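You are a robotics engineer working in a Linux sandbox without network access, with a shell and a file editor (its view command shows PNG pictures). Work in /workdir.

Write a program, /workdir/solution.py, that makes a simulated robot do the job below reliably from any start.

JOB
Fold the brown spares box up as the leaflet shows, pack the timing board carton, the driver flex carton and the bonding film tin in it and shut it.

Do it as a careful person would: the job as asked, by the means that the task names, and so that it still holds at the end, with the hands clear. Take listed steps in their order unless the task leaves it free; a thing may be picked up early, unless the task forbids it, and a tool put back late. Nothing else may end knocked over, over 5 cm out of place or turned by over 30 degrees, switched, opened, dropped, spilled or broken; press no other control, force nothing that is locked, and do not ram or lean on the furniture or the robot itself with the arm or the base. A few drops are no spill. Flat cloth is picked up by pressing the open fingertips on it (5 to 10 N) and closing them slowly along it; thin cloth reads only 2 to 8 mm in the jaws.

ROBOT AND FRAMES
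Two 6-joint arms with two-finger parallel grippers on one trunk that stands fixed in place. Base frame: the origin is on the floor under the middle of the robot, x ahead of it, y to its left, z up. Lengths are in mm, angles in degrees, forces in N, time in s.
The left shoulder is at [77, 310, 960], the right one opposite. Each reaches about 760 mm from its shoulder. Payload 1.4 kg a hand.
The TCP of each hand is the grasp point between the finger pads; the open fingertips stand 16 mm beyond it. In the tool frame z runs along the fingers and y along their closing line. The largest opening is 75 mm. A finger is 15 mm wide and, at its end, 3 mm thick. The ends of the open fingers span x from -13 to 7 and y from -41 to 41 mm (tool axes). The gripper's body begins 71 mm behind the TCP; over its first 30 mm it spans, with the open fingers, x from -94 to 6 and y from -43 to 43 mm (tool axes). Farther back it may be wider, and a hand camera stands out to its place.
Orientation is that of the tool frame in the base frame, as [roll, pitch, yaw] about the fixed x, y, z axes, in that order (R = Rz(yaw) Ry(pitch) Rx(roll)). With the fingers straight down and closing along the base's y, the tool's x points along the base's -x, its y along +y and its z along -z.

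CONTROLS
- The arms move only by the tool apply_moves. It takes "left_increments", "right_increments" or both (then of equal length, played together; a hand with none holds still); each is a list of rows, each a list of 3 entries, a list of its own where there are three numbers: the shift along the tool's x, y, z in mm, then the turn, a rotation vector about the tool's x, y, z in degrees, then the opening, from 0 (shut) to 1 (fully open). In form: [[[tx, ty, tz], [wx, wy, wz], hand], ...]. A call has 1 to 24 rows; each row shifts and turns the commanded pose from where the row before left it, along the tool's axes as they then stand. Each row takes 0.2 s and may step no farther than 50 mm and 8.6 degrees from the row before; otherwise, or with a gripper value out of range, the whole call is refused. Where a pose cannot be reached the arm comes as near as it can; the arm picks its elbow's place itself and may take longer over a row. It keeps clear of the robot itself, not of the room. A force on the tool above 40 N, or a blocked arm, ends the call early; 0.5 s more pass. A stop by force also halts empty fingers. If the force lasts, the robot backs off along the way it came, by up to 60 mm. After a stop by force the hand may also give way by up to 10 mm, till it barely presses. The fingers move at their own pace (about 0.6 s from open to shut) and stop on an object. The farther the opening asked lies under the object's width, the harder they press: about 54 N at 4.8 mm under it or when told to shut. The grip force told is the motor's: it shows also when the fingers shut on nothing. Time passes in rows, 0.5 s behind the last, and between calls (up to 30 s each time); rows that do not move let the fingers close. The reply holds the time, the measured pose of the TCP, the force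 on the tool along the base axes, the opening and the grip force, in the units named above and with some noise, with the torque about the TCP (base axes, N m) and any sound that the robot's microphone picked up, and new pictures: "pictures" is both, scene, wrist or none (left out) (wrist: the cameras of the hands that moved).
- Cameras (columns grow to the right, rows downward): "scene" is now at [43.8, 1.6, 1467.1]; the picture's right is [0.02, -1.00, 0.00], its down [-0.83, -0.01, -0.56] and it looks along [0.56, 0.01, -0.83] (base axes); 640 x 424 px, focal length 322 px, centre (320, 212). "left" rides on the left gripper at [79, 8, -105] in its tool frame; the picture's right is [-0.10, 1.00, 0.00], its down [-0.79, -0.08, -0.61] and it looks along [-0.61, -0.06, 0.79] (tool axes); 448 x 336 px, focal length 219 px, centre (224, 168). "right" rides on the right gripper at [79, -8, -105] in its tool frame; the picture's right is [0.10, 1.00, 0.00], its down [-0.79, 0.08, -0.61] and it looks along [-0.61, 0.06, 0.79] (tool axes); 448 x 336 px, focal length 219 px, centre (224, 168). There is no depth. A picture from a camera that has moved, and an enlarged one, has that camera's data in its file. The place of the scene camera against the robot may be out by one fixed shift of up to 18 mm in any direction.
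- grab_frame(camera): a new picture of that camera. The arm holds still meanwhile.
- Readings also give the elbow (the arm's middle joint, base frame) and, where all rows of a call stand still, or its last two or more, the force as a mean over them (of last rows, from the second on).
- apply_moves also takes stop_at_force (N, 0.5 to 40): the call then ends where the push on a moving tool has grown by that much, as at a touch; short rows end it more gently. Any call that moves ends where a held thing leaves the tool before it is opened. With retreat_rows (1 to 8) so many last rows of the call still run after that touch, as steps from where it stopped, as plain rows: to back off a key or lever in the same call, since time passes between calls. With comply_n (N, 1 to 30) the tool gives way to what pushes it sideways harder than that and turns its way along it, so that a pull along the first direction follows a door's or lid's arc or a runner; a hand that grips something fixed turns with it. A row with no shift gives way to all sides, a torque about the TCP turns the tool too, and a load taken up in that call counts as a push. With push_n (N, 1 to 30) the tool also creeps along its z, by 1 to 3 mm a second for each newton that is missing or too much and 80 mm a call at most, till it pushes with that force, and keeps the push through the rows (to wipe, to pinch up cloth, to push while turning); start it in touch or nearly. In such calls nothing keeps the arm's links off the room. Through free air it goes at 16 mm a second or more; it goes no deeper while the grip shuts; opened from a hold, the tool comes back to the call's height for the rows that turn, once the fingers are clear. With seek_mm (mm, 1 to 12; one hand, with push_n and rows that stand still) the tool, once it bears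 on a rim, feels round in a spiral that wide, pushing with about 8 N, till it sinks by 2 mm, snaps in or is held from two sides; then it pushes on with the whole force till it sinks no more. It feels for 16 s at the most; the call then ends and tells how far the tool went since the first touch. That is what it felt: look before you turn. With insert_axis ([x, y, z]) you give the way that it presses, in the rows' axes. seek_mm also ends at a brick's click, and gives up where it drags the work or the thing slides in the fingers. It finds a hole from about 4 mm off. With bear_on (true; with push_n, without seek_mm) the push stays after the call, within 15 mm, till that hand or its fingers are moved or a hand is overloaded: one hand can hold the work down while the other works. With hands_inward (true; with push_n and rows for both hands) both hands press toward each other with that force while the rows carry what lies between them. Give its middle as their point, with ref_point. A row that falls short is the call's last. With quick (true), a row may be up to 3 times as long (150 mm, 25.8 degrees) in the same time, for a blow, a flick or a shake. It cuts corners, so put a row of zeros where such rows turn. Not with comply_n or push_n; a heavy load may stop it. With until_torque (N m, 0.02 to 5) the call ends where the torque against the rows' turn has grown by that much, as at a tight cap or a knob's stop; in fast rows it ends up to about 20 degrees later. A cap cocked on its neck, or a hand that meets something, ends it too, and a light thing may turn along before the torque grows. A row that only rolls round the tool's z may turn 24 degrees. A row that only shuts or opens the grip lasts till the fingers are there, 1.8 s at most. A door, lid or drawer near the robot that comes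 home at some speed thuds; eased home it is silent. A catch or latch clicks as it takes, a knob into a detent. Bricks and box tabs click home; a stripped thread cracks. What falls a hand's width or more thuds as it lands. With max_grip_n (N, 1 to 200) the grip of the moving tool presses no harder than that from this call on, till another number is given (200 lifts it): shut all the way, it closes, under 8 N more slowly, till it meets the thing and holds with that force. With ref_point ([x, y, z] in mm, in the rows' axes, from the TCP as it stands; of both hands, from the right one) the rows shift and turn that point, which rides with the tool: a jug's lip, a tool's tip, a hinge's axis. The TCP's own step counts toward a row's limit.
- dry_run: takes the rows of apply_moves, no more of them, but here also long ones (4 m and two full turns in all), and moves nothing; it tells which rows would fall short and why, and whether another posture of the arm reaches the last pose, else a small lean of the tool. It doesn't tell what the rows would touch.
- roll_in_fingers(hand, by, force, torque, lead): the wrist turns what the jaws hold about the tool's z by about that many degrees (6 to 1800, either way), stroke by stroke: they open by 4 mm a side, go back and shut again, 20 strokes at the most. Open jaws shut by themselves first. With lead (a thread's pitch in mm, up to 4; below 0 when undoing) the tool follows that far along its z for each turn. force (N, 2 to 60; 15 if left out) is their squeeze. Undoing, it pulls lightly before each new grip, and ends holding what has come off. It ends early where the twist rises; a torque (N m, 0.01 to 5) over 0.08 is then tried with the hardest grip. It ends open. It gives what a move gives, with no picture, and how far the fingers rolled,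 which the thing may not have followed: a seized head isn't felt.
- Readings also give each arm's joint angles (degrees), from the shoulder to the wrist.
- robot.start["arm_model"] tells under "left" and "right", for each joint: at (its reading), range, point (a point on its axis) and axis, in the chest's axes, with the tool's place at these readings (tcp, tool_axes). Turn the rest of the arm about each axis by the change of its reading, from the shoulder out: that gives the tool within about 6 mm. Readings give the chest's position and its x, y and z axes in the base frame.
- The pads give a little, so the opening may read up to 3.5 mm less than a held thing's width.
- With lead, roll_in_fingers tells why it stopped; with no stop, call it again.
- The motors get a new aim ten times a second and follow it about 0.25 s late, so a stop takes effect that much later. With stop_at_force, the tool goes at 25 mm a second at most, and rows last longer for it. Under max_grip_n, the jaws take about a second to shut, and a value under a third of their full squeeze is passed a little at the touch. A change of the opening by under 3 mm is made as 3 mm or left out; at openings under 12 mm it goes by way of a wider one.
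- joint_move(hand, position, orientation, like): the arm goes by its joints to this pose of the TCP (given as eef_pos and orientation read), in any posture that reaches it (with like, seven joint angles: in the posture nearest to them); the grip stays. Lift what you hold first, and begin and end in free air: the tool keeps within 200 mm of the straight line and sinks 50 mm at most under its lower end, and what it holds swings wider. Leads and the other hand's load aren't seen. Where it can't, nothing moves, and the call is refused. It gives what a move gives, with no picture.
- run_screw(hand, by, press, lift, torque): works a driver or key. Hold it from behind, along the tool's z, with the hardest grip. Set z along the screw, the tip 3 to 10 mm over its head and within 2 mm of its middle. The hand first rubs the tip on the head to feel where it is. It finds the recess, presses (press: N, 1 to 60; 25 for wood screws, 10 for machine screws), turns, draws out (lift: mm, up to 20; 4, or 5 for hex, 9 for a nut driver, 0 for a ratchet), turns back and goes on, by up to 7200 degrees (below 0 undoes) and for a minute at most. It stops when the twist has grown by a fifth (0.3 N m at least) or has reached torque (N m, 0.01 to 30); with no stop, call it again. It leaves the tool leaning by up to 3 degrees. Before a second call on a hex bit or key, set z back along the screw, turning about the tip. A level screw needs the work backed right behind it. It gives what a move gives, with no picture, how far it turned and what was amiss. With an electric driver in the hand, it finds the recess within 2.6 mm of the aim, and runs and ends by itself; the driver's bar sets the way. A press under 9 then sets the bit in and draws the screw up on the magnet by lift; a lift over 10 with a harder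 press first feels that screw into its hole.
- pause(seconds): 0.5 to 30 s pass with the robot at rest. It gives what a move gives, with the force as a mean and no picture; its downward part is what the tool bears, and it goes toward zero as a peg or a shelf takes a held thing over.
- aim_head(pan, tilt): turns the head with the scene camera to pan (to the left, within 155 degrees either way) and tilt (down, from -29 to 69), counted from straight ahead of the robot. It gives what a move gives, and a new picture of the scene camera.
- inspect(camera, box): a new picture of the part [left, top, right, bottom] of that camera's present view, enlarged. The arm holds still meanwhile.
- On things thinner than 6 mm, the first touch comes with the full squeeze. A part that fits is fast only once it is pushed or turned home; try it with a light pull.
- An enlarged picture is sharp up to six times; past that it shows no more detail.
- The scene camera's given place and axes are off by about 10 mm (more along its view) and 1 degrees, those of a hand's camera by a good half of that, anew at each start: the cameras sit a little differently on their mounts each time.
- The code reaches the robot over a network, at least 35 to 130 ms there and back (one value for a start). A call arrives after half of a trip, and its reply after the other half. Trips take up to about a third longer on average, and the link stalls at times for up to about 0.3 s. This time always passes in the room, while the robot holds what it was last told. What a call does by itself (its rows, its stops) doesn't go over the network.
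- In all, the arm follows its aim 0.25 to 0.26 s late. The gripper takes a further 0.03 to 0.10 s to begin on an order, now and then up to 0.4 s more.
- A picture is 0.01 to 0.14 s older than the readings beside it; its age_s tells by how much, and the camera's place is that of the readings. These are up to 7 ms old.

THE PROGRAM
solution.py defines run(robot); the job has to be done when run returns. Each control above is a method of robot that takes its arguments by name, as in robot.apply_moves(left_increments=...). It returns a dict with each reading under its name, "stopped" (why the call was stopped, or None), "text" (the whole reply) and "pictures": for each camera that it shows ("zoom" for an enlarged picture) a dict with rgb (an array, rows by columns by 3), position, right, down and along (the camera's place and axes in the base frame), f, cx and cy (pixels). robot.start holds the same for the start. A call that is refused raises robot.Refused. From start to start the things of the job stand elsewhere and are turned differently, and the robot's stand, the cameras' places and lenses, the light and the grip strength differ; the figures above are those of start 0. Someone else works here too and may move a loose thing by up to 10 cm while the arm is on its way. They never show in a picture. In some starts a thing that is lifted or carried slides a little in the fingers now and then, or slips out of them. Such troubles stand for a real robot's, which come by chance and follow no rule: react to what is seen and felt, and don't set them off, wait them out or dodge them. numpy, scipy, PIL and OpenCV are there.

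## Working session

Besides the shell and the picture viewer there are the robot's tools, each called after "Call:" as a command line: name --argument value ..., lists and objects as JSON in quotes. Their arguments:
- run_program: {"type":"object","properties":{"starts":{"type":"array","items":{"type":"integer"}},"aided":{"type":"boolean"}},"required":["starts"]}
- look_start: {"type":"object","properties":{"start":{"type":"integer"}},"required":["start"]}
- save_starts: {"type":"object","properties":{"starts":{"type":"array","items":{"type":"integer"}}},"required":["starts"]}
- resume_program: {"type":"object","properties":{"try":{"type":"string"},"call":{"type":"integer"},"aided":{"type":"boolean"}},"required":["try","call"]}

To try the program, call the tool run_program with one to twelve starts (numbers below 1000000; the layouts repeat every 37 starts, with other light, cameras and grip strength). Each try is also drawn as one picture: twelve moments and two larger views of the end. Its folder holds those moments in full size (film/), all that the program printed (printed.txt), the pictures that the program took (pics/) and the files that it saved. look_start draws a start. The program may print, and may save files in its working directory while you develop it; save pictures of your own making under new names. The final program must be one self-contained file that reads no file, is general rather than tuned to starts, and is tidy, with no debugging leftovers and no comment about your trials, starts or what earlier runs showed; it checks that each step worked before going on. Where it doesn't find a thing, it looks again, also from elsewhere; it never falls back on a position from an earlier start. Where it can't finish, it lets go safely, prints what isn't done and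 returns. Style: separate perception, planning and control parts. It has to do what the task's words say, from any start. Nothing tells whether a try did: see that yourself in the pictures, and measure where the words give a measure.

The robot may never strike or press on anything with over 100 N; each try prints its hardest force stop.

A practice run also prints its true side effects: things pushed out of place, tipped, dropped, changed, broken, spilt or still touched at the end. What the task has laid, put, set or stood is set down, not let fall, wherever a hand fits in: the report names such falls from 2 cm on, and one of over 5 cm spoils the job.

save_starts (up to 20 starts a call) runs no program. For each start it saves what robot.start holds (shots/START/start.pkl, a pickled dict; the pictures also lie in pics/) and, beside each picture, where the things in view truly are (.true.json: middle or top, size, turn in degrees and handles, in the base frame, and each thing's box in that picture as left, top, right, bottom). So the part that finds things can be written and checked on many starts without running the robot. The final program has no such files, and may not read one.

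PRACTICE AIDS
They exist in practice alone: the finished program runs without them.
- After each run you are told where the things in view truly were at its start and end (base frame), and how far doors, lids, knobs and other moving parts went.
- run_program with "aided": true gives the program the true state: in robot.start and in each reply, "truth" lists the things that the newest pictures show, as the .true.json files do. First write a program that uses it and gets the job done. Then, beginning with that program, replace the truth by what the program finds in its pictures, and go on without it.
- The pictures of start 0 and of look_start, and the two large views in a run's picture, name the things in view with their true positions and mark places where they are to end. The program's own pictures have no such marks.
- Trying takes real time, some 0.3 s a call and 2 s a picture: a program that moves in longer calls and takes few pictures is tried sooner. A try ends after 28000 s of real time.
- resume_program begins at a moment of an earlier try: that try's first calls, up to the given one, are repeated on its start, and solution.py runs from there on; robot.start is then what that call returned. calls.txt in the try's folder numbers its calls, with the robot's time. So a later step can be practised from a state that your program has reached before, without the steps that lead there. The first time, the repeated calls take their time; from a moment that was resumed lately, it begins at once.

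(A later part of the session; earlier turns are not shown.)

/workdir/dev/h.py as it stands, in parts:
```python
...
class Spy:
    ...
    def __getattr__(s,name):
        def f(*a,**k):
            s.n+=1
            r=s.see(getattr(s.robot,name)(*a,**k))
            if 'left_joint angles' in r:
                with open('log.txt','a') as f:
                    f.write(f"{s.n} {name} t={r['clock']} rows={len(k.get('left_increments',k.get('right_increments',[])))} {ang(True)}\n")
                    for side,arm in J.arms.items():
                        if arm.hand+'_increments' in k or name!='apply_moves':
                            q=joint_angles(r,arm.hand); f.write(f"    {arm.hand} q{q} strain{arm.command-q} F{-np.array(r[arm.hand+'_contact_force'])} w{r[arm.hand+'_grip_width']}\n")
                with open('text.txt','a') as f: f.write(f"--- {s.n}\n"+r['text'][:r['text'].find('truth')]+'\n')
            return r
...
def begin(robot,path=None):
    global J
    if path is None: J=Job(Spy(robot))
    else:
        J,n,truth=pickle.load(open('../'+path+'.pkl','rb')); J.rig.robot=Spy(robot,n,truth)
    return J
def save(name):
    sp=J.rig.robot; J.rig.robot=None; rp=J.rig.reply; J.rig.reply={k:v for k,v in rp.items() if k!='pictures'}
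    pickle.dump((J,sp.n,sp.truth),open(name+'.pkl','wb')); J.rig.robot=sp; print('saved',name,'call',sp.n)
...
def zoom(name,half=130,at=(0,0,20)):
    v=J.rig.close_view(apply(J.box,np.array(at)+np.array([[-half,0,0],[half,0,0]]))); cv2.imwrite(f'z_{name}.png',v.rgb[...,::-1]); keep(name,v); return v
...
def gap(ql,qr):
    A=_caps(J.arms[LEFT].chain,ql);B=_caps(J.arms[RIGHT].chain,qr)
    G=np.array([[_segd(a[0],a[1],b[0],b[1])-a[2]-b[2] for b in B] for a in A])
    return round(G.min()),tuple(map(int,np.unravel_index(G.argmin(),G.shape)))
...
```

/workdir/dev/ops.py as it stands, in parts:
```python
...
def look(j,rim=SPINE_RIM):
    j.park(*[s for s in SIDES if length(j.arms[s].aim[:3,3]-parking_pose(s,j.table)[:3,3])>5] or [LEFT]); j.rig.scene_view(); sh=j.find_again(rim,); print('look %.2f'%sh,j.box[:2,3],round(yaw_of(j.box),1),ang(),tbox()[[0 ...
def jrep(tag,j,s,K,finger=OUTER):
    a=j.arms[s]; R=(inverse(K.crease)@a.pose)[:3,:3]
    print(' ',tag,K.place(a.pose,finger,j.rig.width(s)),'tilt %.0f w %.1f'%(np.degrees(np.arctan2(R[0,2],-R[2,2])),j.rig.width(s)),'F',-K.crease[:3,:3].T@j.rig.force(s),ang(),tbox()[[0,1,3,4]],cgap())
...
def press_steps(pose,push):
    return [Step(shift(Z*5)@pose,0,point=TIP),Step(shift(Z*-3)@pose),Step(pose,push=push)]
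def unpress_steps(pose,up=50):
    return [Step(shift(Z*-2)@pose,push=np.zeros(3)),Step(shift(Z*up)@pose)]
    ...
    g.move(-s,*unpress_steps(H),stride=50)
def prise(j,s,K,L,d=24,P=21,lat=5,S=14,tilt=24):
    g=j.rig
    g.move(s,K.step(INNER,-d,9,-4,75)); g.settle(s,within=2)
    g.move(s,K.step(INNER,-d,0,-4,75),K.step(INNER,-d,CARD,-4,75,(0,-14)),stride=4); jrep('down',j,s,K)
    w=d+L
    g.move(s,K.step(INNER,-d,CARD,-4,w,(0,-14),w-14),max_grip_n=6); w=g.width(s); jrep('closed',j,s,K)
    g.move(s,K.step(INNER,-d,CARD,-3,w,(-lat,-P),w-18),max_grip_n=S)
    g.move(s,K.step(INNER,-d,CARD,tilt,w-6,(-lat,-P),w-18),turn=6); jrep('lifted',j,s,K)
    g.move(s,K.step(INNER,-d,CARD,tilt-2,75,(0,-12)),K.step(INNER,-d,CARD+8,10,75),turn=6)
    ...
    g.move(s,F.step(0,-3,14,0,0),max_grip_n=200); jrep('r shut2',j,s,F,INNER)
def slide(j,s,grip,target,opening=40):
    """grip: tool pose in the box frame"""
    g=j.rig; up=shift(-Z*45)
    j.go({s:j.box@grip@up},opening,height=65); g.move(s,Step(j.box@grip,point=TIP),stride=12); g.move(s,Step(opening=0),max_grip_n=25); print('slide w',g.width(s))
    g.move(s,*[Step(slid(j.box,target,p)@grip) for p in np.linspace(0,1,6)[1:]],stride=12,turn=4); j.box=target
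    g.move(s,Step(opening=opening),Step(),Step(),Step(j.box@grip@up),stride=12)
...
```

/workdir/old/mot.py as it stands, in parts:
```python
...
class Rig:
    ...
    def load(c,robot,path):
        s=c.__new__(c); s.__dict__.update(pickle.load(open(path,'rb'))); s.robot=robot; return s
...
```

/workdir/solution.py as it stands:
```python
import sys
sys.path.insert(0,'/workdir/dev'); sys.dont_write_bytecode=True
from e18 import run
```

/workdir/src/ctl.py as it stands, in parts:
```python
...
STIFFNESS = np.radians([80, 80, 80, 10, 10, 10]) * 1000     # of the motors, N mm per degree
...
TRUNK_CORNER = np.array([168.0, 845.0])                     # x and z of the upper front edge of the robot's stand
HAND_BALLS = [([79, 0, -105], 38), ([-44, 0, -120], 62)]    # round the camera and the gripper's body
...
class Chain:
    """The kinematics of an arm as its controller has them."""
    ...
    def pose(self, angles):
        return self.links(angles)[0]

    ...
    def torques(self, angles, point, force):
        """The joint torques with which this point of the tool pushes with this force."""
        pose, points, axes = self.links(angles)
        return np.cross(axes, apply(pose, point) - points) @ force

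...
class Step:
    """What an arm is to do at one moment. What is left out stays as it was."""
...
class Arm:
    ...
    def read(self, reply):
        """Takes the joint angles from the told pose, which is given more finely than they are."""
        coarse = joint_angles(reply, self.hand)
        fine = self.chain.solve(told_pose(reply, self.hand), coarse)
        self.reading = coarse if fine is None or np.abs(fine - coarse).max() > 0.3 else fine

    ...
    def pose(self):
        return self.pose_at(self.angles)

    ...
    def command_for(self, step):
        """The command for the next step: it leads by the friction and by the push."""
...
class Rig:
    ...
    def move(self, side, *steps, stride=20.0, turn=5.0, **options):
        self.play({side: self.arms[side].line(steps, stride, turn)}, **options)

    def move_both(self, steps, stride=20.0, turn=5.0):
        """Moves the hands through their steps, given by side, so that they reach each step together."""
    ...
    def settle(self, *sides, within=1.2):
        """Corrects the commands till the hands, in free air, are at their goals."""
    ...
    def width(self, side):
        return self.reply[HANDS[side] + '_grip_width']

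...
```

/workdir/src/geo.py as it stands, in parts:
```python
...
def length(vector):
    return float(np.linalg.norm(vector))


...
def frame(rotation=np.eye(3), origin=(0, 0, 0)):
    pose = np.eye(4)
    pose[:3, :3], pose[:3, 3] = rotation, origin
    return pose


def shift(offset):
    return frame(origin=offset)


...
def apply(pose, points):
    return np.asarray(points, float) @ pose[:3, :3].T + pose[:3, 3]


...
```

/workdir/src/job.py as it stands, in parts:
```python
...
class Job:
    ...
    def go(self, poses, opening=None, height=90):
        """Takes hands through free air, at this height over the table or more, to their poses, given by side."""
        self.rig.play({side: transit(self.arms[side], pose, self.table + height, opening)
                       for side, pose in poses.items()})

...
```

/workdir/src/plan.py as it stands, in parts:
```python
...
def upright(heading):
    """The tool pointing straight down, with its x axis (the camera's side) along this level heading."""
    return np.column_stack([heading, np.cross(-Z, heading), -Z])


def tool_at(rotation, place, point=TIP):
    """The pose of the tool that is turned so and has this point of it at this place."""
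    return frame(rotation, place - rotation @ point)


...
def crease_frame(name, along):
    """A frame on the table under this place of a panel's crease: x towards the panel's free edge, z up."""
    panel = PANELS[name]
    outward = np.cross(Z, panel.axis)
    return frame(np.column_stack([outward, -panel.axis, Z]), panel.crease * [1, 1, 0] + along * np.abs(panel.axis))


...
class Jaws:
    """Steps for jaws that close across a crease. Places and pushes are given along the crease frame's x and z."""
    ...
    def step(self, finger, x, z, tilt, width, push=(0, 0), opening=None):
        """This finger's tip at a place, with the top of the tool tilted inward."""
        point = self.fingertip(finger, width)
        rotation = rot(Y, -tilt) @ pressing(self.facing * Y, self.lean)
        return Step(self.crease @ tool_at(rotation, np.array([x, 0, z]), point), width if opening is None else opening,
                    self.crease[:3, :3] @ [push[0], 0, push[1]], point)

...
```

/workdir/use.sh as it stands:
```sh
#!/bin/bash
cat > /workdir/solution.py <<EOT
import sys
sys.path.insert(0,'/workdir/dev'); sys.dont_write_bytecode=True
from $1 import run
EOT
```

Call:
resume_program --try "038_start12" --call 139 --aided true

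```text
start 12: the program crashed; ended at 333 s after 26 calls; force stops 0; side effects: spares is still touched; picture: runs/042_start12/film.png
truly, at the start (base frame, mm): brown spares box middle [407.0, 56.0, 741.0], turned -94.0 degrees; timing board carton middle [461.0, 271.0, 749.0], turned -92.0 degrees; brown spares box inside top [408.0, 56.0, 743.0], turned -94.0 degrees; driver flex carton middle [341.0, -255.0, 749.0], turned -70.0 degrees; bonding film tin middle [511.0, -257.0, 749.0], turned -98.0 degrees; brown spares box front wall middle [315.0, 63.0, 741.0], turned to -0.0 degrees (shut 90.0, open 0.0); brown spares box wall top middle [289.0, 65.0, 741.0], turned to -0.0 degrees (shut 90.0, open 0.0); brown spares box inner wall middle [264.0, 66.0, 741.0], turned to 0.0 degrees (shut 90.0, open 0.0); brown spares box left front ear middle [321.0, 172.0, 741.0], turned to -0.0 degrees (shut 90.0, open 0.0); brown spares box left side middle [415.0, 165.0, 741.0], turned to 0.0 degrees (shut 90.0, open 0.0); brown spares box right front ear middle [304.0, -46.0, 741.0], turned to -0.0 degrees (shut 90.0, open 0.0); brown spares box right side middle [398.0, -53.0, 741.0], turned to 0.0 degrees (shut 90.0, open 0.0); brown spares box back wall middle [498.0, 49.0, 741.0], turned to -0.0 degrees (shut 90.0, open 0.0); brown spares box left back ear middle [506.0, 158.0, 741.0], turned to 0.0 degrees (shut 90.0, open 0.0); brown spares box right back ear middle [489.0, -60.0, 741.0], turned to 0.0 degrees (shut 90.0, open 0.0); brown spares box lid middle [584.0, 43.0, 741.0], turned to 0.0 degrees (shut 90.0, open 0.0)
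truly, at the end (base frame, mm): brown spares box middle [412.0, -7.0, 741.0], turned -41.0 degrees; timing board carton middle [450.0, 285.0, 749.0], turned -98.0 degrees; brown spares box inside top [413.0, -5.0, 743.0], turned -41.0 degrees; driver flex carton middle [341.0, -255.0, 749.0], turned -70.0 degrees; bonding film tin middle [511.0, -257.0, 749.0], turned -98.0 degrees; brown spares box left side middle [340.0, 56.0, 763.0], turned to 69.4 degrees (shut 90.0, open 0.0); brown spares box right front ear middle [417.0, -103.0, 772.0], turned to 82.5 degrees (shut 90.0, open 0.0); brown spares box back wall middle [472.0, 62.0, 741.0], turned to 0.1 degrees (shut 90.0, open 0.0); brown spares box left back ear middle [406.0, 96.0, 771.0], turned to 70.8 degrees (shut 90.0, open 0.0); brown spares box left front ear middle [315.0, -14.0, 773.0], turned to 82.6 degrees (shut 90.0, open 0.0); brown spares box front wall middle [351.0, -76.0, 741.0], turned to 0.0 degrees (shut 90.0, open 0.0); brown spares box wall top middle [334.0, -95.0, 742.0], turned to 1.3 degrees (shut 90.0, open 0.0); brown spares box right back ear middle [512.0, 1.0, 771.0], turned to 76.7 degrees (shut 90.0, open 0.0); brown spares box right side middle [483.0, -69.0, 763.0], turned to 69.8 degrees (shut 90.0, open 0.0); brown spares box inner wall middle [317.0, -114.0, 742.0], turned to -0.2 degrees (shut 90.0, open 0.0); brown spares box lid middle [529.0, 128.0, 742.0], turned to 0.0 degrees (shut 90.0, open 0.0)
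truly, parts that move: brown spares box front wall turns from 90 (shut) to 0 (open) degrees: -0 at the start, -0.1 to 0.3 on the way, 0 at the end; brown spares box wall top turns from 90 (shut) to 0 (open) degrees: -0 at the start, -0.1 to 1.4 on the way, 1.3 at the end; brown spares box inner wall turns from 90 (shut) to 0 (open) degrees: 0 at the start, -0.2 to 0.2 on the way, -0.2 at the end; brown spares box left front ear turns from 90 (shut) to 0 (open) degrees: -0 at the start, -0 to 96.1 on the way, 82.6 at the end; brown spares box left side turns from 90 (shut) to 0 (open) degrees: 0 at the start, 0 to 78 on the way, 69.4 at the end; brown spares box right front ear turns from 90 (shut) to 0 (open) degrees: -0 at the start, -0 to 82.8 on the way, 82.5 at the end; brown spares box right side turns from 90 (shut) to 0 (open) degrees: 0 at the start, 0 to 69.9 on the way, 69.8 at the end; brown spares box back wall turns from 90 (shut) to 0 (open) degrees: -0 at the start, -0.1 to 0.1 on the way, 0.1 at the end
slide w 2.4
look 0.73 [425.6 -21.5] -47.7 Lfear=83 Lside=69 Rfear=83 Rside=70 Lbear=71 Rbear=77 [411. -24. -47.   0.]
saved B call 147
61.127013726697555 21.604733787386436
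  down [57.8  0.6] tilt -4 w 74.7 F [ 3.1 -0.8 -7.8]  [411. -24. -47.   0.] (151, (3, 1))
  closed [52.2  0.4] tilt -3 w 62.1 F [ -1.2   0.4 -13.7]  [411. -24. -47.   0.] (147, (3, 1))
  lifted [18.1 26.2] tilt 27 w 46.5 F [ -7.5  -1.7 -22.9] top=1 Lfear=96 Lside=78 [413.  -6. -41.   0.] (52, (3, 1))
  ready [104.4   1.9] tilt -19 w 42.0 F [ 0.1  0.2 -0. ] top=1 Lfear=83 Lside=69 [412.  -7. -41.   0.] (142, (2, 1))
  touch [27.4 28.7] tilt -32 w 42.0 F [-0.6 -0.4 -0.8] top=1 [412.  -7. -41.   0.] (68, (3, 4))
  scooped [23.5 64.8] tilt -31 w 42.0 F [ 0.1 -0.6  1.7] top=1 [412.  -7. -41.   0.] (74, (3, 4))
  !! 163  ['the right forearm leant on something, up to 13 N: ']
  upright [10. 80.] tilt -1 w 42.0 F [-5.3  0.1 -0.5] top=1 [412.  -7. -41.   0.] (-5, (1, 1))
  !! 164  ['the right forearm leant on something, up to 12 N: ']
  !! 165  ['the right forearm leant on something, up to 11 N: ']
Traceback (most recent call last):
  File "/workdir/dev/e18.py", line 5, in run
    F,H=raise_front(j); zoom('front'); j.F,j.H=F,H; save('front')
        ~~~~~~~~~~~^^^
  File "/workdir/dev/ops.py", line 81, in raise_front
    g.move(s,F.step(OUTER,-15,72,0,w,(-5,-2)),stride=8); jrep('over',j,s,F)
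    ~~~~~~^^^^^^^^^^^^^^^^^^^^^^^^^^^^^^^^^^^^^^^^^^^^^
  File "/workdir/src/ctl.py", line 278, in move
    self.play({side: self.arms[side].line(steps, stride, turn)}, **options)
    ~~~~~~~~~^^^^^^^^^^^^^^^^^^^^^^^^^^^^^^^^^^^^^^^^^^^^^^^^^^^^^^^^^^^^^^
  File "/workdir/src/ctl.py", line 275, in play
    raise Trouble('a move was stopped: ' + (reply['stopped'] or 'out of reach'))
geo.Trouble: a move was stopped: out of reach
```

```bash
cd /workdir && cut -c1-150 runs/042_start12/log.txt | sed -n '/^14[89]/,/^158/p' | grep -v "left q" | tail -16; cat > dev/e20.py <<'EOF'
from ops import *
def run(robot):
    j=begin(robot,'042_start12/B'); g=j.rig; s=RIGHT
    for S,lat,P in ((11,2,22),):
        K=Jaws(j.box@crease_frame('top',0),-s,0); d=21; L=48.5
        j.go({s:K.step(INNER,-d,20,-4,75).pose},75,height=75)
        g.move(s,K.step(INNER,-d,9,-4,75)); g.settle(s,within=2)
        g.move(s,K.step(INNER,-d,0,-4,75),K.step(INNER,-d,CARD,-4,75,(0,-14)),stride=4); jrep('down',j,s,K)
        w=d+L
        g.move(s,K.step(INNER,-d,CARD,-4,w,(0,-14),w-14),max_grip_n=6); w=g.width(s); jrep('closed',j,s,K)
        g.move(s,K.step(INNER,-d,CARD,-3,w,(-lat,-P),w-18),max_grip_n=S); jrep('set',j,s,K)
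        for t in (5,13,21,29):
            g.move(s,K.step(INNER,-d,CARD,t,w-t/5,(-lat,-P),w-18),turn=4.1); jrep('t%d'%t,j,s,K)
        g.move(s,K.step(INNER,-d,CARD,27,75,(0,-12)),K.step(INNER,-d,CARD+8,10,75),turn=6); jrep('off',j,s,K)
EOF
./use.sh e20
```

```text
    right q[ 42.2  24.3 131.5  18.6  87.3 -91.2] strain[ 0.2  0.3  0.7 -0.9 -0.1  0. ] F[ 0.1 -0.  -1.4] w75.0
151 apply_moves t=309.4 rows=1 Lfear=83 Lside=69 Rfear=83 Rside=70 Lbear=71 Rbear=77
    right q[ 41.9  23.9 132.2  17.7  87.5 -91.2] strain[-0.2 -0.9  0.3 -0.4  0.7  0. ] F[-1.3 -0.   1. ] w75.0
152 apply_moves t=310.2 rows=1 Lfear=83 Lside=69 Rfear=83 Rside=70 Lbear=71 Rbear=77
    right q[ 42.   23.6 132.1  18.   88.1 -91.1] strain[-0.3 -0.8 -0.7  0.6  0.4 -0.1] F[-0.2 -0.6  0.7] w75.0
153 apply_moves t=311.0 rows=1 Lfear=83 Lside=69 Rfear=83 Rside=70 Lbear=71 Rbear=77
    right q[ 41.9  23.6 131.7  18.4  87.9 -91.3] strain[-0.3 -0.8 -0.6  0.5 -0.5 -0.7] F[-1.2 -0.7  1. ] w75.0
154 apply_moves t=313.1 rows=7 Lfear=83 Lside=69 Rfear=83 Rside=70 Lbear=71 Rbear=77
    right q[ 42.1  24.5 131.8  17.9  87.1 -91.8] strain[-0.4  2.5  2.   4.4 -3.4  0.2] F[-2.8 -1.5 -7.8] w74.7
155 apply_moves t=314.0 rows=1 Lfear=82 Lside=69 Rfear=83 Rside=70 Lbear=71 Rbear=77
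    right q[ 42.1  25.7 130.2  19.8  87.  -91.9] strain[-0.3  4.1  1.8  2.7 -3.3  0.4] F[  1.1   0.5 -13.7] w62.1
156 apply_moves t=315.2 rows=3 top=1 Lfear=82 Lside=69 Rfear=83 Rside=70 Lbear=71 Rbear=77
    right q[ 42.2  26.4 129.   20.3  87.1 -92. ] strain[-0.1  4.9  0.9 -2.4 -5.2 -0.9] F[  5.3   4.8 -24.9] w57.3
157 apply_moves t=317.0 rows=6 top=1 Lfear=96 Lside=78 Rfear=83 Rside=70 Lbear=71 Rbear=77
    right q[ 42.1  52.8  83.6  67.8  87.5 -93. ] strain[  0.6   5.3   0.4 -17.1  -3.   -3.2] F[  4.4   6.3 -22.9] w46.5
158 apply_moves t=319.1 rows=7 top=1 Lfear=83 Lside=69 Rfear=82 Rside=70 Lbear=71 Rbear=77
```

Call:
resume_program --try "042_start12" --call 147 --aided true

```text
start 12: the program ran to its end; ended at 321 s after 12 calls; force stops 0; side effects: spares right front ear is still touched; picture: runs/043_start12/film.png
truly, at the start (base frame, mm): brown spares box middle [407.0, 56.0, 741.0], turned -94.0 degrees; timing board carton middle [461.0, 271.0, 749.0], turned -92.0 degrees; brown spares box inside top [408.0, 56.0, 743.0], turned -94.0 degrees; driver flex carton middle [341.0, -255.0, 749.0], turned -70.0 degrees; bonding film tin middle [511.0, -257.0, 749.0], turned -98.0 degrees; brown spares box front wall middle [315.0, 63.0, 741.0], turned to -0.0 degrees (shut 90.0, open 0.0); brown spares box wall top middle [289.0, 65.0, 741.0], turned to -0.0 degrees (shut 90.0, open 0.0); brown spares box inner wall middle [264.0, 66.0, 741.0], turned to 0.0 degrees (shut 90.0, open 0.0); brown spares box left front ear middle [321.0, 172.0, 741.0], turned to -0.0 degrees (shut 90.0, open 0.0); brown spares box left side middle [415.0, 165.0, 741.0], turned to 0.0 degrees (shut 90.0, open 0.0); brown spares box right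 front ear middle [304.0, -46.0, 741.0], turned to -0.0 degrees (shut 90.0, open 0.0); brown spares box right side middle [398.0, -53.0, 741.0], turned to 0.0 degrees (shut 90.0, open 0.0); brown spares box back wall middle [498.0, 49.0, 741.0], turned to -0.0 degrees (shut 90.0, open 0.0); brown spares box left back ear middle [506.0, 158.0, 741.0], turned to 0.0 degrees (shut 90.0, open 0.0); brown spares box right back ear middle [489.0, -60.0, 741.0], turned to 0.0 degrees (shut 90.0, open 0.0); brown spares box lid middle [584.0, 43.0, 741.0], turned to 0.0 degrees (shut 90.0, open 0.0)
truly, at the end (base frame, mm): brown spares box middle [411.0, -24.0, 742.0], turned -47.0 degrees; timing board carton middle [461.0, 271.0, 749.0], turned -92.0 degrees; brown spares box inside top [412.0, -23.0, 743.0], turned -47.0 degrees; driver flex carton middle [341.0, -255.0, 749.0], turned -70.0 degrees; bonding film tin middle [511.0, -257.0, 749.0], turned -98.0 degrees; brown spares box inner wall middle [306.0, -121.0, 746.0], turned to -1.0 degrees (shut 90.0, open 0.0); brown spares box wall top middle [324.0, -104.0, 742.0], turned to 9.8 degrees (shut 90.0, open 0.0); brown spares box front wall middle [343.0, -86.0, 742.0], turned to -0.0 degrees (shut 90.0, open 0.0); brown spares box left front ear middle [314.0, -21.0, 773.0], turned to 82.4 degrees (shut 90.0, open 0.0); brown spares box right front ear middle [407.0, -119.0, 772.0], turned to 86.4 degrees (shut 90.0, open 0.0); brown spares box left side middle [346.0, 46.0, 763.0], turned to 69.3 degrees (shut 90.0, open 0.0); brown spares box right side middle [475.0, -93.0, 763.0], turned to 69.8 degrees (shut 90.0, open 0.0); brown spares box right back ear middle [511.0, -27.0, 771.0], turned to 76.8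 degrees (shut 90.0, open 0.0); brown spares box left back ear middle [416.0, 79.0, 771.0], turned to 70.9 degrees (shut 90.0, open 0.0); brown spares box back wall middle [478.0, 39.0, 741.0], turned to 0.0 degrees (shut 90.0, open 0.0); brown spares box lid middle [541.0, 98.0, 741.0], turned to -0.0 degrees (shut 90.0, open 0.0)
truly, parts that move: brown spares box front wall turns from 90 (shut) to 0 (open) degrees: -0 at the start, -0.1 to 0.3 on the way, -0 at the end; brown spares box wall top turns from 90 (shut) to 0 (open) degrees: -0 at the start, -0.1 to 29.4 on the way, 9.8 at the end; brown spares box inner wall turns from 90 (shut) to 0 (open) degrees: 0 at the start, -1 to 14.7 on the way, -1 at the end; brown spares box left front ear turns from 90 (shut) to 0 (open) degrees: -0 at the start, -0 to 82.6 on the way, 82.4 at the end; brown spares box left side turns from 90 (shut) to 0 (open) degrees: 0 at the start, 0 to 71.5 on the way, 69.3 at the end; brown spares box right front ear turns from 90 (shut) to 0 (open) degrees: -0 at the start, -0 to 124.5 on the way, 86.4 at the end; brown spares box right side turns from 90 (shut) to 0 (open) degrees: 0 at the start, 0 to 76 on the way, 69.8 at the end; brown spares box back wall turns from 90 (shut) to 0 (open) degrees: -0 at the start, -0.2 to -0 on the way, 0 at the end
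  down [52.2  0.8] tilt -4 w 74.7 F [  3.5   0.9 -13.1] Lfear=83 Lside=69 Rfear=83 Rside=70 Lbear=71 Rbear=77 [411. -24. -47.   0.] (458, (0, 0))
  closed [50.3  0.4] tilt -2 w 65.7 F [ -1.3  -1.  -17.6]  [410. -25. -47.   0.] (455, (0, 0))
  set [47.7  0.9] tilt -2 w 63.6 F [ -4.5  -0.8 -26.5] top=1 [410. -25. -47.   0.] (453, (0, 0))
  t5 [48.1 10. ] tilt 6 w 63.3 F [ -4.8  -0.8 -24.5] top=7 inner=6 [410. -25. -47.   0.] (447, (0, 0))
  t13 [45.8 19.5] tilt 15 w 61.8 F [ -2.9  -0.8 -22.5] top=13 inner=12 Rfear=92 [410. -25. -47.   0.] (442, (0, 0))
  t21 [43.  27.5] tilt 23 w 60.6 F [ -2.8  -1.2 -24. ] top=20 inner=15 Rfear=109 [410. -25. -47.   0.] (439, (0, 0))
  t29 [39.4 33.8] tilt 32 w 53.7 F [ -2.7   0.3 -21.8] top=29 inner=13 Rfear=124 Rside=76 [410. -25. -47.   0.] (429, (3, 1))
  off [54.2 23.3] tilt 10 w 75.0 F [ 1.5 -1.1  1.1] top=10 inner=-1 Rfear=86 Rside=70 [411. -24. -47.   0.] (441, (3, 5))
```

```bash
cd /workdir/dev && python3 - <<'EOF'
from h import *
s=pickle.load(open('../shots/12/start.pkl','rb')); ch=Chain(s,'right')
for q in (np.array([64.4,42.1,99.7,33.5,91.2,-23.9])+[0,2.8,1.4,-.6,-5.4,.2],np.array([64.6,44.7,94.8,35.6,91,-24.2])+[-.1,2.8,1.6,-.5,-5.2,-.1]):
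    p=ch.pose(q); print(p[:3,3],p[:3,2],[ (apply(p,c),length(np.maximum(apply(p,c)[::2]-TRUNK_CORNER,0))-r) for c,r in HAND_BALLS])
EOF
cat t9.py t10.py t11.py | head -60; ls ../runs/*/*.pkl | grep -v "/v_" | head -40
```

```text
[219.3  20.  735.6] [-0.1  0.  -1. ] [(array([222.7, -64. , 836.6]), 16.736498825087267), (array([227.8,  58. , 857.3]), -0.9899780793813235)]
[225.2  32.8 734. ] [-0.1  0.  -1. ] [(array([229.7, -51. , 835. ]), 23.69395053607255), (array([233.2,  71.1, 855.6]), 4.087610636907925)]
import sys; sys.path.insert(0,'/workdir/dev')
from h import *
np.set_printoptions(precision=0)
J,n,t=pickle.load(open('cal.pkl','rb'))
s=LEFT
for hand in (LEFT,RIGHT):
  a=J.arms[hand]; a.mount=np.eye(4)
  for hd in (-Y,Y):
    for xc in (340,410,480):
        B=frame(rot(Z,-90),[xc,0,740]); out=[]
        q=a.goal.angles
        for tau in (0,25,45,55):
            w=70-tau; pt=np.array([.5,s*w/2*(-hd[1]),16])
            T=B@tool_at(rot(Y,-s*tau)@upright(hd),np.array([s*62,0,3.]),pt)
            r=a.solve(T,q)
            if r is None:
                for j6 in (-100,100):
                    r=a.solve(T,np.r_[q[:5],j6]) if r is None else r
            out.append(r); q=q if r is None else r
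        print(HANDS[hand],hd[1],xc,*out)
import sys,pickle,re; sys.path.insert(0,'/workdir/src')
from ctl import *
np.set_printoptions(precision=1,suppress=True,linewidth=200)
d=pickle.load(open('runs/026_start12/dry.pkl','rb')); s=pickle.load(open('shots/12/start.pkl','rb')); c=Chain(s,'right')
B=[];OK=[]
for y,hd,lean,ld,Ts,t in d:
    m=re.search(r'row (\d+): ([^;)]*)',t)
    if m and 'body' in m.group(2) and int(m.group(1))>1:
        k=int(m.group(1))-1; T=shift([5,0,0])@Ts[k]; q=c.solve(T,c.zero)
        if q is not None: B.append((y,hd,lean,ld,T,c.links(q)[1]))
    elif not m: OK.append((y,hd,lean,ld,Ts[-1]))
print(len(B),len(OK))
for y,hd,lean,ld,T,P in B:
    if y in(-120,0): print(y,hd,lean,ld,'cam',apply(T,[79,-8,-105])[::2],'body',apply(T,[-44,0,-110])[::2],'w5',P[5][::2],'w4',P[4][::2],'w3',P[3][::2])
import sys,pickle; sys.path.insert(0,'/workdir/dev')
from h import *
j,n,t=pickle.load(open('runs/021_start12/std.pkl','rb'))
def best(B,name,along,d,seq):
    C=B@crease_frame(name,along); o=[]
    for s in (LEFT,RIGHT):
        for f in (1,-1):
            for lean in (0,20,-20):
                m,q=ease(j.arms[s],[straddle(C,f,lean,d,t,w).pose for t,w in seq],j.arms[s].chain.zero); o.append((min(m,15)-abs(lean)/10,m,s,f,lean))
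    _,m,s,f,lean=max(o)
    return '     --     ' if m<0 else f'{m:3.0f} {HANDS[s][0]} {f:2d} {lean:3d}'
full=((-3,75),(26,62),(38,45),(48,20)); half=full[:2]
print('sideL sideR inner(lift) wingL wingR flap')
for yaw in (-90,-60,-45,0):
  for xc in (300,340,380,420):
    B=frame(rot(Z,yaw),[xc+25,7,j.table])
    print(yaw,xc,*[best(B,*a) for a in ((('side',LEFT),0,24,full),(('side',RIGHT),0,24,full),('top',0,20,half),(('wing',LEFT),185,26,full),(('wing',RIGHT),185,26,full),('flap',0,26,full))],sep=' | ')
../runs/003_start0/zooms.pkl
../runs/006_start0/log.pkl
../runs/006_start0/pics.pkl
../runs/007_start12/s1.pkl
../runs/007_start12/s2.pkl
../runs/008_start12/s1.pkl
../runs/009_start12/d.pkl
../runs/010_start12/s1.pkl
../runs/010_start12/s2.pkl
../runs/011_start12/s2.pkl
../runs/011_start12/s30.pkl
../runs/012_start12/s2.pkl
../runs/012_start12/s3.pkl
../runs/013_start12/s3.pkl
../runs/014_start12/s3.pkl
../runs/015_start12/d.pkl
../runs/015_start12/fit.pkl
../runs/016_start12/cal.pkl
../runs/016_start14/cal.pkl
../runs/017_start12/a.pkl
../runs/017_start12/b.pkl
../runs/018_start12/cal.pkl
../runs/020_start12/up.pkl
../runs/021_start12/cal.pkl
../runs/021_start12/std.pkl
../runs/026_start12/dry.pkl
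../runs/031_start12/sides.pkl
../runs/036_start12/sides.pkl
../runs/037_start12/sides.pkl
../runs/038_start12/ears.pkl
../runs/040_start12/probe.pkl
../runs/042_start12/B.pkl
```

```bash
cd /workdir && cat > dev/fake.py <<'EOF'
"""Kinematic stand-in for the robot: margins only."""
import h
from h import *
import ctl
class FakeRobot:
    truth={'brown spares box':dict(centre=[0,0,0],yaw=0,tilt=0)}; n=0
    def pause(s,**k): pass
class FakeRig(Rig):
    worst=None
    def play(self,paths,**o):
        for k in range(max(map(len,paths.values()))):
            for side,path in paths.items():
                a=self.arms[side]; st=path[min(k,len(path)-1)]; a.command=a.command_for(st)
                a.reading=a.command-(a.lead+a.trim+a.chain.torques(st.angles,st.point,st.push)/STIFFNESS)
                self.reply[a.hand+'_grip_width']=float(st.opening)
                for q in (a.command,a.reading):
                    m=np.minimum(q-a.chain.low,a.chain.high-q); self.low('joint'+a.hand[0],round(m.min(),1),int(m.argmin())); self.low('elbow'+a.hand[0],round(q[2]),0)
                    p=a.chain.pose(q); self.low('trunk',round(min(length(np.maximum(apply(p,c)[::2]-TRUNK_CORNER,0))-r for c,r in HAND_BALLS)),a.hand[0])
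                self.low('strain',-round(np.abs(a.command-a.reading)[3:].max()),a.hand[0])
            L,R=self.arms[LEFT],self.arms[RIGHT]
            self.low('gap',*min(gap(L.command,R.command),gap(L.reading,R.reading),gap(L.command,R.reading),gap(L.reading,R.command)))
            self.rows+=1
        self.calls+=1
    def low(self,k,v,who):
        if k not in self.worst or v<self.worst[k][0]: self.worst[k]=(v,who,self.calls)
    def settle(self,*a,**k): pass
    def report(self,tag=''):
        print(tag,' '.join(f'{k}={float(v):.0f}:{w}@{c}'.replace(', ',',') for k,(v,w,c) in sorted(self.worst.items())),'t≈%.0f'%(self.rows*.2+self.calls*.7)); self.reset()
    def reset(self): self.worst={}; self.rows=0; self.calls=0
def fake(path='../runs/042_start12/B.pkl'):
    j,n,t=pickle.load(open(path,'rb')); h.J=j
    j.rig.__class__=FakeRig; j.rig.robot=FakeRobot(); j.rig.reset(); j.table=740.
    for a in j.arms.values(): a.mount=np.eye(4); a.offsets*=0
    return j
def pose(j,x,y,yaw): j.box=frame(rot(Z,yaw),[x,y,j.table]); return j.box
EOF
python3 - <<'EOF'
s=open('/workdir/dev/ops.py').read()
a=s.index('def prise('); b=s.index('def slide(')
s=s[:a]+'''def prise(j,s,K,L,d=24,P=22,lat=2,S=11,tilt=24):
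    g=j.rig
    g.move(s,K.step(INNER,-d,9,-3,75)); g.settle(s,within=2)
    g.move(s,K.step(INNER,-d,0,-3,75),K.step(INNER,-d,CARD,-3,75,(0,-P)),stride=4); jrep('down',j,s,K)
    w=d+L
    g.move(s,K.step(INNER,-d,CARD,-3,w,(0,-P),w-14),max_grip_n=S); w=g.width(s); jrep('closed',j,s,K)
    g.move(s,K.step(INNER,-d,CARD,3,w,(-lat,-P),w-14),K.step(INNER,-d,CARD,tilt,w-6,(-lat,-P),w-14),turn=6); jrep('lifted',j,s,K)
    g.move(s,K.step(INNER,-d,CARD,tilt-2,75,(0,-12)),K.step(INNER,-d,CARD+8,10,75),turn=6)
def lean_pose(place,heading,lean_to,lean):
    return tool_at(rot(np.cross(Z,lean_to),lean)@upright(heading),place)
def hold_pose(j,spot,heading,lean_to,lean):
    B=j.box[:3,:3]; return lean_pose(apply(j.box,[*spot,CARD]),B@rot(Z,heading)@X,B@rot(Z,lean_to)@X,lean)
def raise_front(j,s=RIGHT,lo=20,f=-1,hold=((-15,10),225,135,32)):
    g=j.rig; B=j.box[:3,:3]; a=j.arms[s]
    K=Jaws(j.box@crease_frame('top',f*18),f,0); F=Jaws(j.box@crease_frame('front',f*5),f,0); out=F.crease[:3,0]
    H=hold_pose(j,*hold)
    j.go({s:K.step(INNER,-21,20,-3,75).pose,-s:shift(Z*70+B@(-s*150*X+30*Y))@H},75,height=75)
    prise(j,s,K,48.5,d=21,tilt=29); w=42
    g.move_both({s:[F.step(OUTER,102,14,-lo,60),F.step(OUTER,100,4,-lo,w)],-s:[Step(shift(Z*60)@H,0),Step(shift(Z*12)@H)]}); jrep('ready',j,s,F)
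    g.move(-s,*press_steps(H,3*out-20*Z),stride=4)
    g.move(s,F.step(OUTER,99,-1,-lo,w),F.step(OUTER,92,-1,-lo,w,(-6,0)),stride=5); jrep('touch',j,s,F)
    g.move(s,F.step(OUTER,88,12,-lo,w,(-6,3)),F.step(OUTER,76,38,-lo,w,(-5,1)),stride=6); jrep('scooped',j,s,F)
    g.move(s,F.step(OUTER,47,62,-12,w,(-3,0)),F.step(OUTER,10,74,-8,w,(-3,0)),stride=8); jrep('upright',j,s,F)
    g.move(s,F.step(OUTER,-10,72,-8,w,(-4,-2)),stride=8); jrep('over',j,s,F)
    g.move(s,F.step(OUTER,25,90,-8,w),F.step(OUTER,45,110,-8,w),stride=10); jrep('off',j,s,F)
    return F,H
def roll(j,F,H,s=RIGHT,t=-8):
    g=j.rig
    g.move(s,F.step(INNER,75,105,t,0),F.step(INNER,72,58,t,0),stride=15)
    g.move(s,F.step(INNER,35,68,t,0,(-3,0)),F.step(INNER,3,80,t,0,(-4,0)),stride=8); jrep('r up',j,s,F,INNER)
    g.move(s,F.step(INNER,-20,72,t,0,(-5,-3)),F.step(INNER,-31,55,t,0,(-2,-6)),stride=6); jrep('r over',j,s,F,INNER)
    g.move(-s,Step(push=-Z*8),*unpress_steps(H,70),Step(shift(Z*70+j.box[:3,:3]@(-s*120*X))@H),stride=50)
    g.move(s,F.step(INNER,-32,50,8,0,(0,-6)),F.step(INNER,-32,46,8,48,(0,-6)),stride=6); jrep('r open',j,s,F,INNER); zoom('open')
    g.move(s,F.step(INNER,-29,30,0,40,(2,-6)),stride=5); jrep('r down',j,s,F,INNER)
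    g.move(s,F.step(INNER,-25,16,0,30,(2,-3)),stride=5); jrep('r down2',j,s,F,INNER); zoom('down')
    g.move(s,F.step(0,-3,14,0,0),max_grip_n=30); jrep('r shut',j,s,F,INNER)
    g.move(s,F.step(0,-3,14,0,0),max_grip_n=200); jrep('r shut2',j,s,F,INNER)
'''+s[b:]
open('/workdir/dev/ops.py','w').write(s)
EOF
cat > dev/t14.py <<'EOF'
from fake import *
import ops
ops.jrep=lambda *a,**k:None; ops.zoom=lambda *a,**k:None
for box in ((411,-24,-47),(420,-60,-30)):
  for f in (-1,1):
    for hold in (((-15,10),225,135,32),((-15,10),270,180,32),((-15,10),200,110,32),((-15,10),90,180,32)):
        j=fake(); pose(j,*box)
        try: F,H=ops.raise_front(j,f=f,hold=hold); ops.roll(j,F,H); j.rig.report(f'{box} {f} {hold}')
        except Trouble as e: print(box,f,hold,e)
EOF
cd dev; time python3 t14.py
```

```text
(411, -24, -47) -1 ((-15, 10), 225, 135, 32) elbowl=85:0@16 elbowr=77:0@4 gap=18:(5,5)@16 jointl=16:3@0 jointr=14:3@4 strain=-16:r@4 trunk=6:r@2 t≈47
(411, -24, -47) -1 ((-15, 10), 270, 180, 32) elbowl=109:0@0 elbowr=77:0@4 gap=-31:(5,5)@16 jointl=16:3@0 jointr=14:3@4 strain=-16:r@4 trunk=6:r@2 t≈47
(411, -24, -47) -1 ((-15, 10), 200, 110, 32) elbowl=57:0@6 elbowr=77:0@4 gap=11:(3,1)@16 jointl=16:3@0 jointr=14:3@4 strain=-16:r@4 trunk=6:r@2 t≈47
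(411, -24, -47) -1 ((-15, 10), 90, 180, 32) elbowl=109:0@0 elbowr=77:0@4 gap=-67:(1,5)@15 jointl=16:3@0 jointr=14:3@4 strain=-16:r@4 trunk=6:r@2 t≈47
(411, -24, -47) 1 ((-15, 10), 225, 135, 32) elbowl=85:0@16 elbowr=79:0@4 gap=5:(5,1)@16 jointl=16:3@0 jointr=14:3@4 strain=-15:r@4 trunk=16:r@6 t≈45
(411, -24, -47) 1 ((-15, 10), 270, 180, 32) elbowl=109:0@0 elbowr=79:0@4 gap=-31:(5,2)@16 jointl=16:3@0 jointr=14:3@4 strain=-15:r@4 trunk=16:r@6 t≈46
(411, -24, -47) 1 ((-15, 10), 200, 110, 32) elbowl=57:0@6 elbowr=79:0@4 gap=-3:(3,1)@17 jointl=16:3@0 jointr=14:3@4 strain=-15:r@4 trunk=16:r@6 t≈45
(411, -24, -47) 1 ((-15, 10), 90, 180, 32) elbowl=109:0@0 elbowr=79:0@4 gap=-73:(1,1)@16 jointl=16:3@0 jointr=14:3@4 strain=-16:l@7 trunk=16:r@6 t≈45
(420, -60, -30) -1 ((-15, 10), 225, 135, 32) elbowl=93:0@6 elbowr=77:0@17 gap=15:(4,4)@16 jointl=16:3@0 jointr=16:3@0 strain=-16:r@4 trunk=38:r@2 t≈46
(420, -60, -30) -1 ((-15, 10), 270, 180, 32) elbowl=109:0@0 elbowr=77:0@17 gap=-32:(5,5)@16 jointl=13:5@16 jointr=16:3@0 strain=-16:r@4 trunk=38:l@0 t≈47
(420, -60, -30) -1 ((-15, 10), 200, 110, 32) elbowl=69:0@16 elbowr=77:0@17 gap=16:(4,4)@16 jointl=16:3@0 jointr=16:3@0 strain=-16:r@4 trunk=38:r@2 t≈46
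(420, -60, -30) -1 ((-15, 10), 90, 180, 32) elbowl=103:0@6 elbowr=77:0@17 gap=-70:(1,5)@15 jointl=16:3@0 jointr=16:3@0 strain=-16:r@4 trunk=30:l@0 t≈46
(420, -60, -30) 1 ((-15, 10), 225, 135, 32) the right hand cannot reach [ 369. -183.  774.]
(420, -60, -30) 1 ((-15, 10), 270, 180, 32) the right hand cannot reach [ 369. -183.  774.]
(420, -60, -30) 1 ((-15, 10), 200, 110, 32) the right hand cannot reach [ 369. -183.  774.]
(420, -60, -30) 1 ((-15, 10), 90, 180, 32) the right hand cannot reach [ 369. -183.  774.]
real	0m12.940s
user	0m12.071s
sys	0m0.182s
```

```bash
cd /workdir && cat > dev/e18.py <<'EOF'
from ops import *
def run(robot):
    j=begin(robot,'042_start12/B'); g=j.rig
    F,H=raise_front(j); zoom('front'); j.F,j.H=F,H; save('front')
    roll(j,F,H); save('shut'); s=RIGHT
    g.move(s,F.step(0,-3,14,0,40),F.step(0,-3,14,0,40),F.step(0,-3,70,0,40)); look(j,LID_RIM); zoom('tray'); save('tray')
EOF
./use.sh e18
```

```text
(no output)
```

Call:
resume_program --try "042_start12" --call 147 --aided true

```text
start 12: the program ran to its end; ended at 357 s after 32 calls; force stops 0; side effects: none; picture: runs/044_start12/film.png
truly, at the start (base frame, mm): brown spares box middle [407.0, 56.0, 741.0], turned -94.0 degrees; timing board carton middle [461.0, 271.0, 749.0], turned -92.0 degrees; brown spares box inside top [408.0, 56.0, 743.0], turned -94.0 degrees; driver flex carton middle [341.0, -255.0, 749.0], turned -70.0 degrees; bonding film tin middle [511.0, -257.0, 749.0], turned -98.0 degrees; brown spares box front wall middle [315.0, 63.0, 741.0], turned to -0.0 degrees (shut 90.0, open 0.0); brown spares box wall top middle [289.0, 65.0, 741.0], turned to -0.0 degrees (shut 90.0, open 0.0); brown spares box inner wall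 middle [264.0, 66.0, 741.0], turned to 0.0 degrees (shut 90.0, open 0.0); brown spares box left front ear middle [321.0, 172.0, 741.0], turned to -0.0 degrees (shut 90.0, open 0.0); brown spares box left side middle [415.0, 165.0, 741.0], turned to 0.0 degrees (shut 90.0, open 0.0); brown spares box right front ear middle [304.0, -46.0, 741.0], turned to -0.0 degrees (shut 90.0, open 0.0); brown spares box right side middle [398.0, -53.0, 741.0], turned to 0.0 degrees (shut 90.0, open 0.0); brown spares box back wall middle [498.0, 49.0, 741.0], turned to -0.0 degrees (shut 90.0, open 0.0); brown spares box left back ear middle [506.0, 158.0, 741.0], turned to 0.0 degrees (shut 90.0, open 0.0); brown spares box right back ear middle [489.0, -60.0, 741.0], turned to 0.0 degrees (shut 90.0, open 0.0); brown spares box lid middle [584.0, 43.0, 741.0], turned to 0.0 degrees (shut 90.0, open 0.0)
truly, at the end (base frame, mm): brown spares box middle [414.0, -19.0, 742.0], turned -47.0 degrees; timing board carton middle [461.0, 271.0, 749.0], turned -92.0 degrees; brown spares box inside top [415.0, -18.0, 743.0], turned -47.0 degrees; driver flex carton middle [341.0, -255.0, 749.0], turned -70.0 degrees; bonding film tin middle [511.0, -257.0, 749.0], turned -98.0 degrees; brown spares box inner wall middle [348.0, -81.0, 809.0], turned to 7.4 degrees (shut 90.0, open 0.0); brown spares box right front ear middle [410.0, -116.0, 773.0], turned to 83.0 degrees (shut 90.0, open 0.0); brown spares box left lid wing middle [479.0, 177.0, 742.0], turned to 0.2 degrees (shut 90.0, open 0.0); brown spares box wall top middle [346.0, -82.0, 784.0], turned to 29.4 degrees (shut 90.0, open 0.0); brown spares box front wall middle [355.0, -74.0, 761.0], turned to 59.0 degrees (shut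 90.0, open 0.0); brown spares box left back ear middle [418.0, 85.0, 771.0], turned to 70.5 degrees (shut 90.0, open 0.0); brown spares box left side middle [349.0, 50.0, 763.0], turned to 68.1 degrees (shut 90.0, open 0.0)
truly, parts that move: brown spares box front wall turns from 90 (shut) to 0 (open) degrees: -0 at the start, -0 to 102.6 on the way, 59 at the end; brown spares box wall top turns from 90 (shut) to 0 (open) degrees: -0 at the start, -0.1 to 56.2 on the way, 29.4 at the end; brown spares box inner wall turns from 90 (shut) to 0 (open) degrees: 0 at the start, 0 to 18.8 on the way, 7.4 at the end; brown spares box left front ear turns from 90 (shut) to 0 (open) degrees: -0 at the start, -0 to 146.1 on the way, 82.8 at the end; brown spares box left side turns from 90 (shut) to 0 (open) degrees: 0 at the start, 0 to 72.8 on the way, 68.1 at the end; brown spares box right front ear turns from 90 (shut) to 0 (open) degrees: -0 at the start, -0 to 146.1 on the way, 83 at the end; brown spares box right side turns from 90 (shut) to 0 (open) degrees: 0 at the start, 0 to 72.8 on the way, 68.6 at the end; brown spares box back wall turns from 90 (shut) to 0 (open) degrees: -0 at the start, -0.3 to 0.1 on the way, -0 at the end
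  down [54.6 -0.1] tilt -3 w 74.4 F [  4.6   0.9 -17.8] Lfear=83 Lside=69 Rfear=83 Rside=70 Lbear=71 Rbear=77 [411. -24. -47.   0.] (201, (4, 1))
  closed [51.8 -1.1] tilt -2 w 66.9 F [ -1.1   0.9 -24.1]  [409. -25. -47.   0.] (195, (4, 1))
  lifted [38.6 34.9] tilt 31 w 58.8 F [ -4.7   0.5 -23.8] top=28 inner=17 [410. -25. -47.   0.] (81, (4, 5))
  ready [102.6   1.8] tilt -19 w 41.4 F [-1.   0.2 -1. ] top=8 inner=2 [410. -25. -47.   0.] (141, (4, 4))
  touch [94.4  0. ] tilt -20 w 42.0 F [-8.6 -0.1 -5.4] top=7 inner=2 [410. -24. -47.   0.] (116, (3, 4))
  scooped [61.1 46.4] tilt -23 w 41.7 F [-4.8  0.6  0.4] f=20 top=30 inner=16 [410. -24. -47.   0.] (114, (2, 4))
  upright [ 3.2 76.1] tilt -10 w 41.7 F [-3.  -0.9 -1.4] f=76 top=24 inner=11 [410. -24. -47.   0.] (67, (2, 4))
  over [-23.3  72.1] tilt -11 w 41.7 F [-4.7 -0.7 -0.6] f=96 top=25 inner=10 Lfear=108 Rfear=108 [410. -24. -47.   0.] (45, (1, 4))
  off [ 46.1 110.8] tilt -8 w 41.4 F [1.3 0.4 0.7] f=47 top=13 inner=5 Lfear=83 Rfear=83 [410. -24. -47.   0.] (127, (1, 4))
saved front call 162
  r up [-11.8  82.2] tilt -12 w 0.0 F [-5.   1.  -0.3] f=92 top=17 inner=6 Lfear=96 Lside=68 Rfear=96 [410. -25. -47.   0.] (73, (1, 4))
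  r over [-44.8  60.6] tilt -11 w 0.0 F [-1.9  0.4 -5.2] f=102 top=42 inner=18 Lfear=134 Rfear=133 Rside=68 [410. -25. -47.   0.] (59, (3, 4))
  r open [-54.1  56.9] tilt 3 w 48.0 F [ 2.7  1.  -7.4] f=102 top=50 inner=18 Lfear=142 Lside=70 Rfear=142 Rside=70 [416. -18. -47.   0.] (79, (4, 5))
  r down [-51.8  55.9] tilt -6 w 39.6 F [  1.4  -1.4 -12.1] f=103 top=50 inner=18 [413. -21. -47.   0.] (92, (4, 5))
  r down2 [-52.1  54.7] tilt -6 w 30.9 F [ -2.5  -1.7 -20.1] f=103 top=51 inner=19 Lfear=145 Lside=72 Rfear=145 Rside=72 [413. -21. -47.   0.] (82, (4, 5))
  r shut [-46.5  53.6] tilt -9 w 12.9 F [  0.1  -0.1 -11.2] f=102 top=55 inner=15 [414. -19. -47.   0.] (83, (4, 5))
  r shut2 [-40.4  52.7] tilt -9 w 0.0 F [ 0.5 -0.2 -9.9] f=101 top=56 inner=14 [415. -19. -47.   0.] (83, (4, 5))
saved shut call 173
look 0.75 [427.8 -15.5] -47.8 f=59 top=29 inner=7 Lfear=83 Lside=68 Rfear=83 Rside=69 [414. -19. -47.   0.]
saved tray call 179
```

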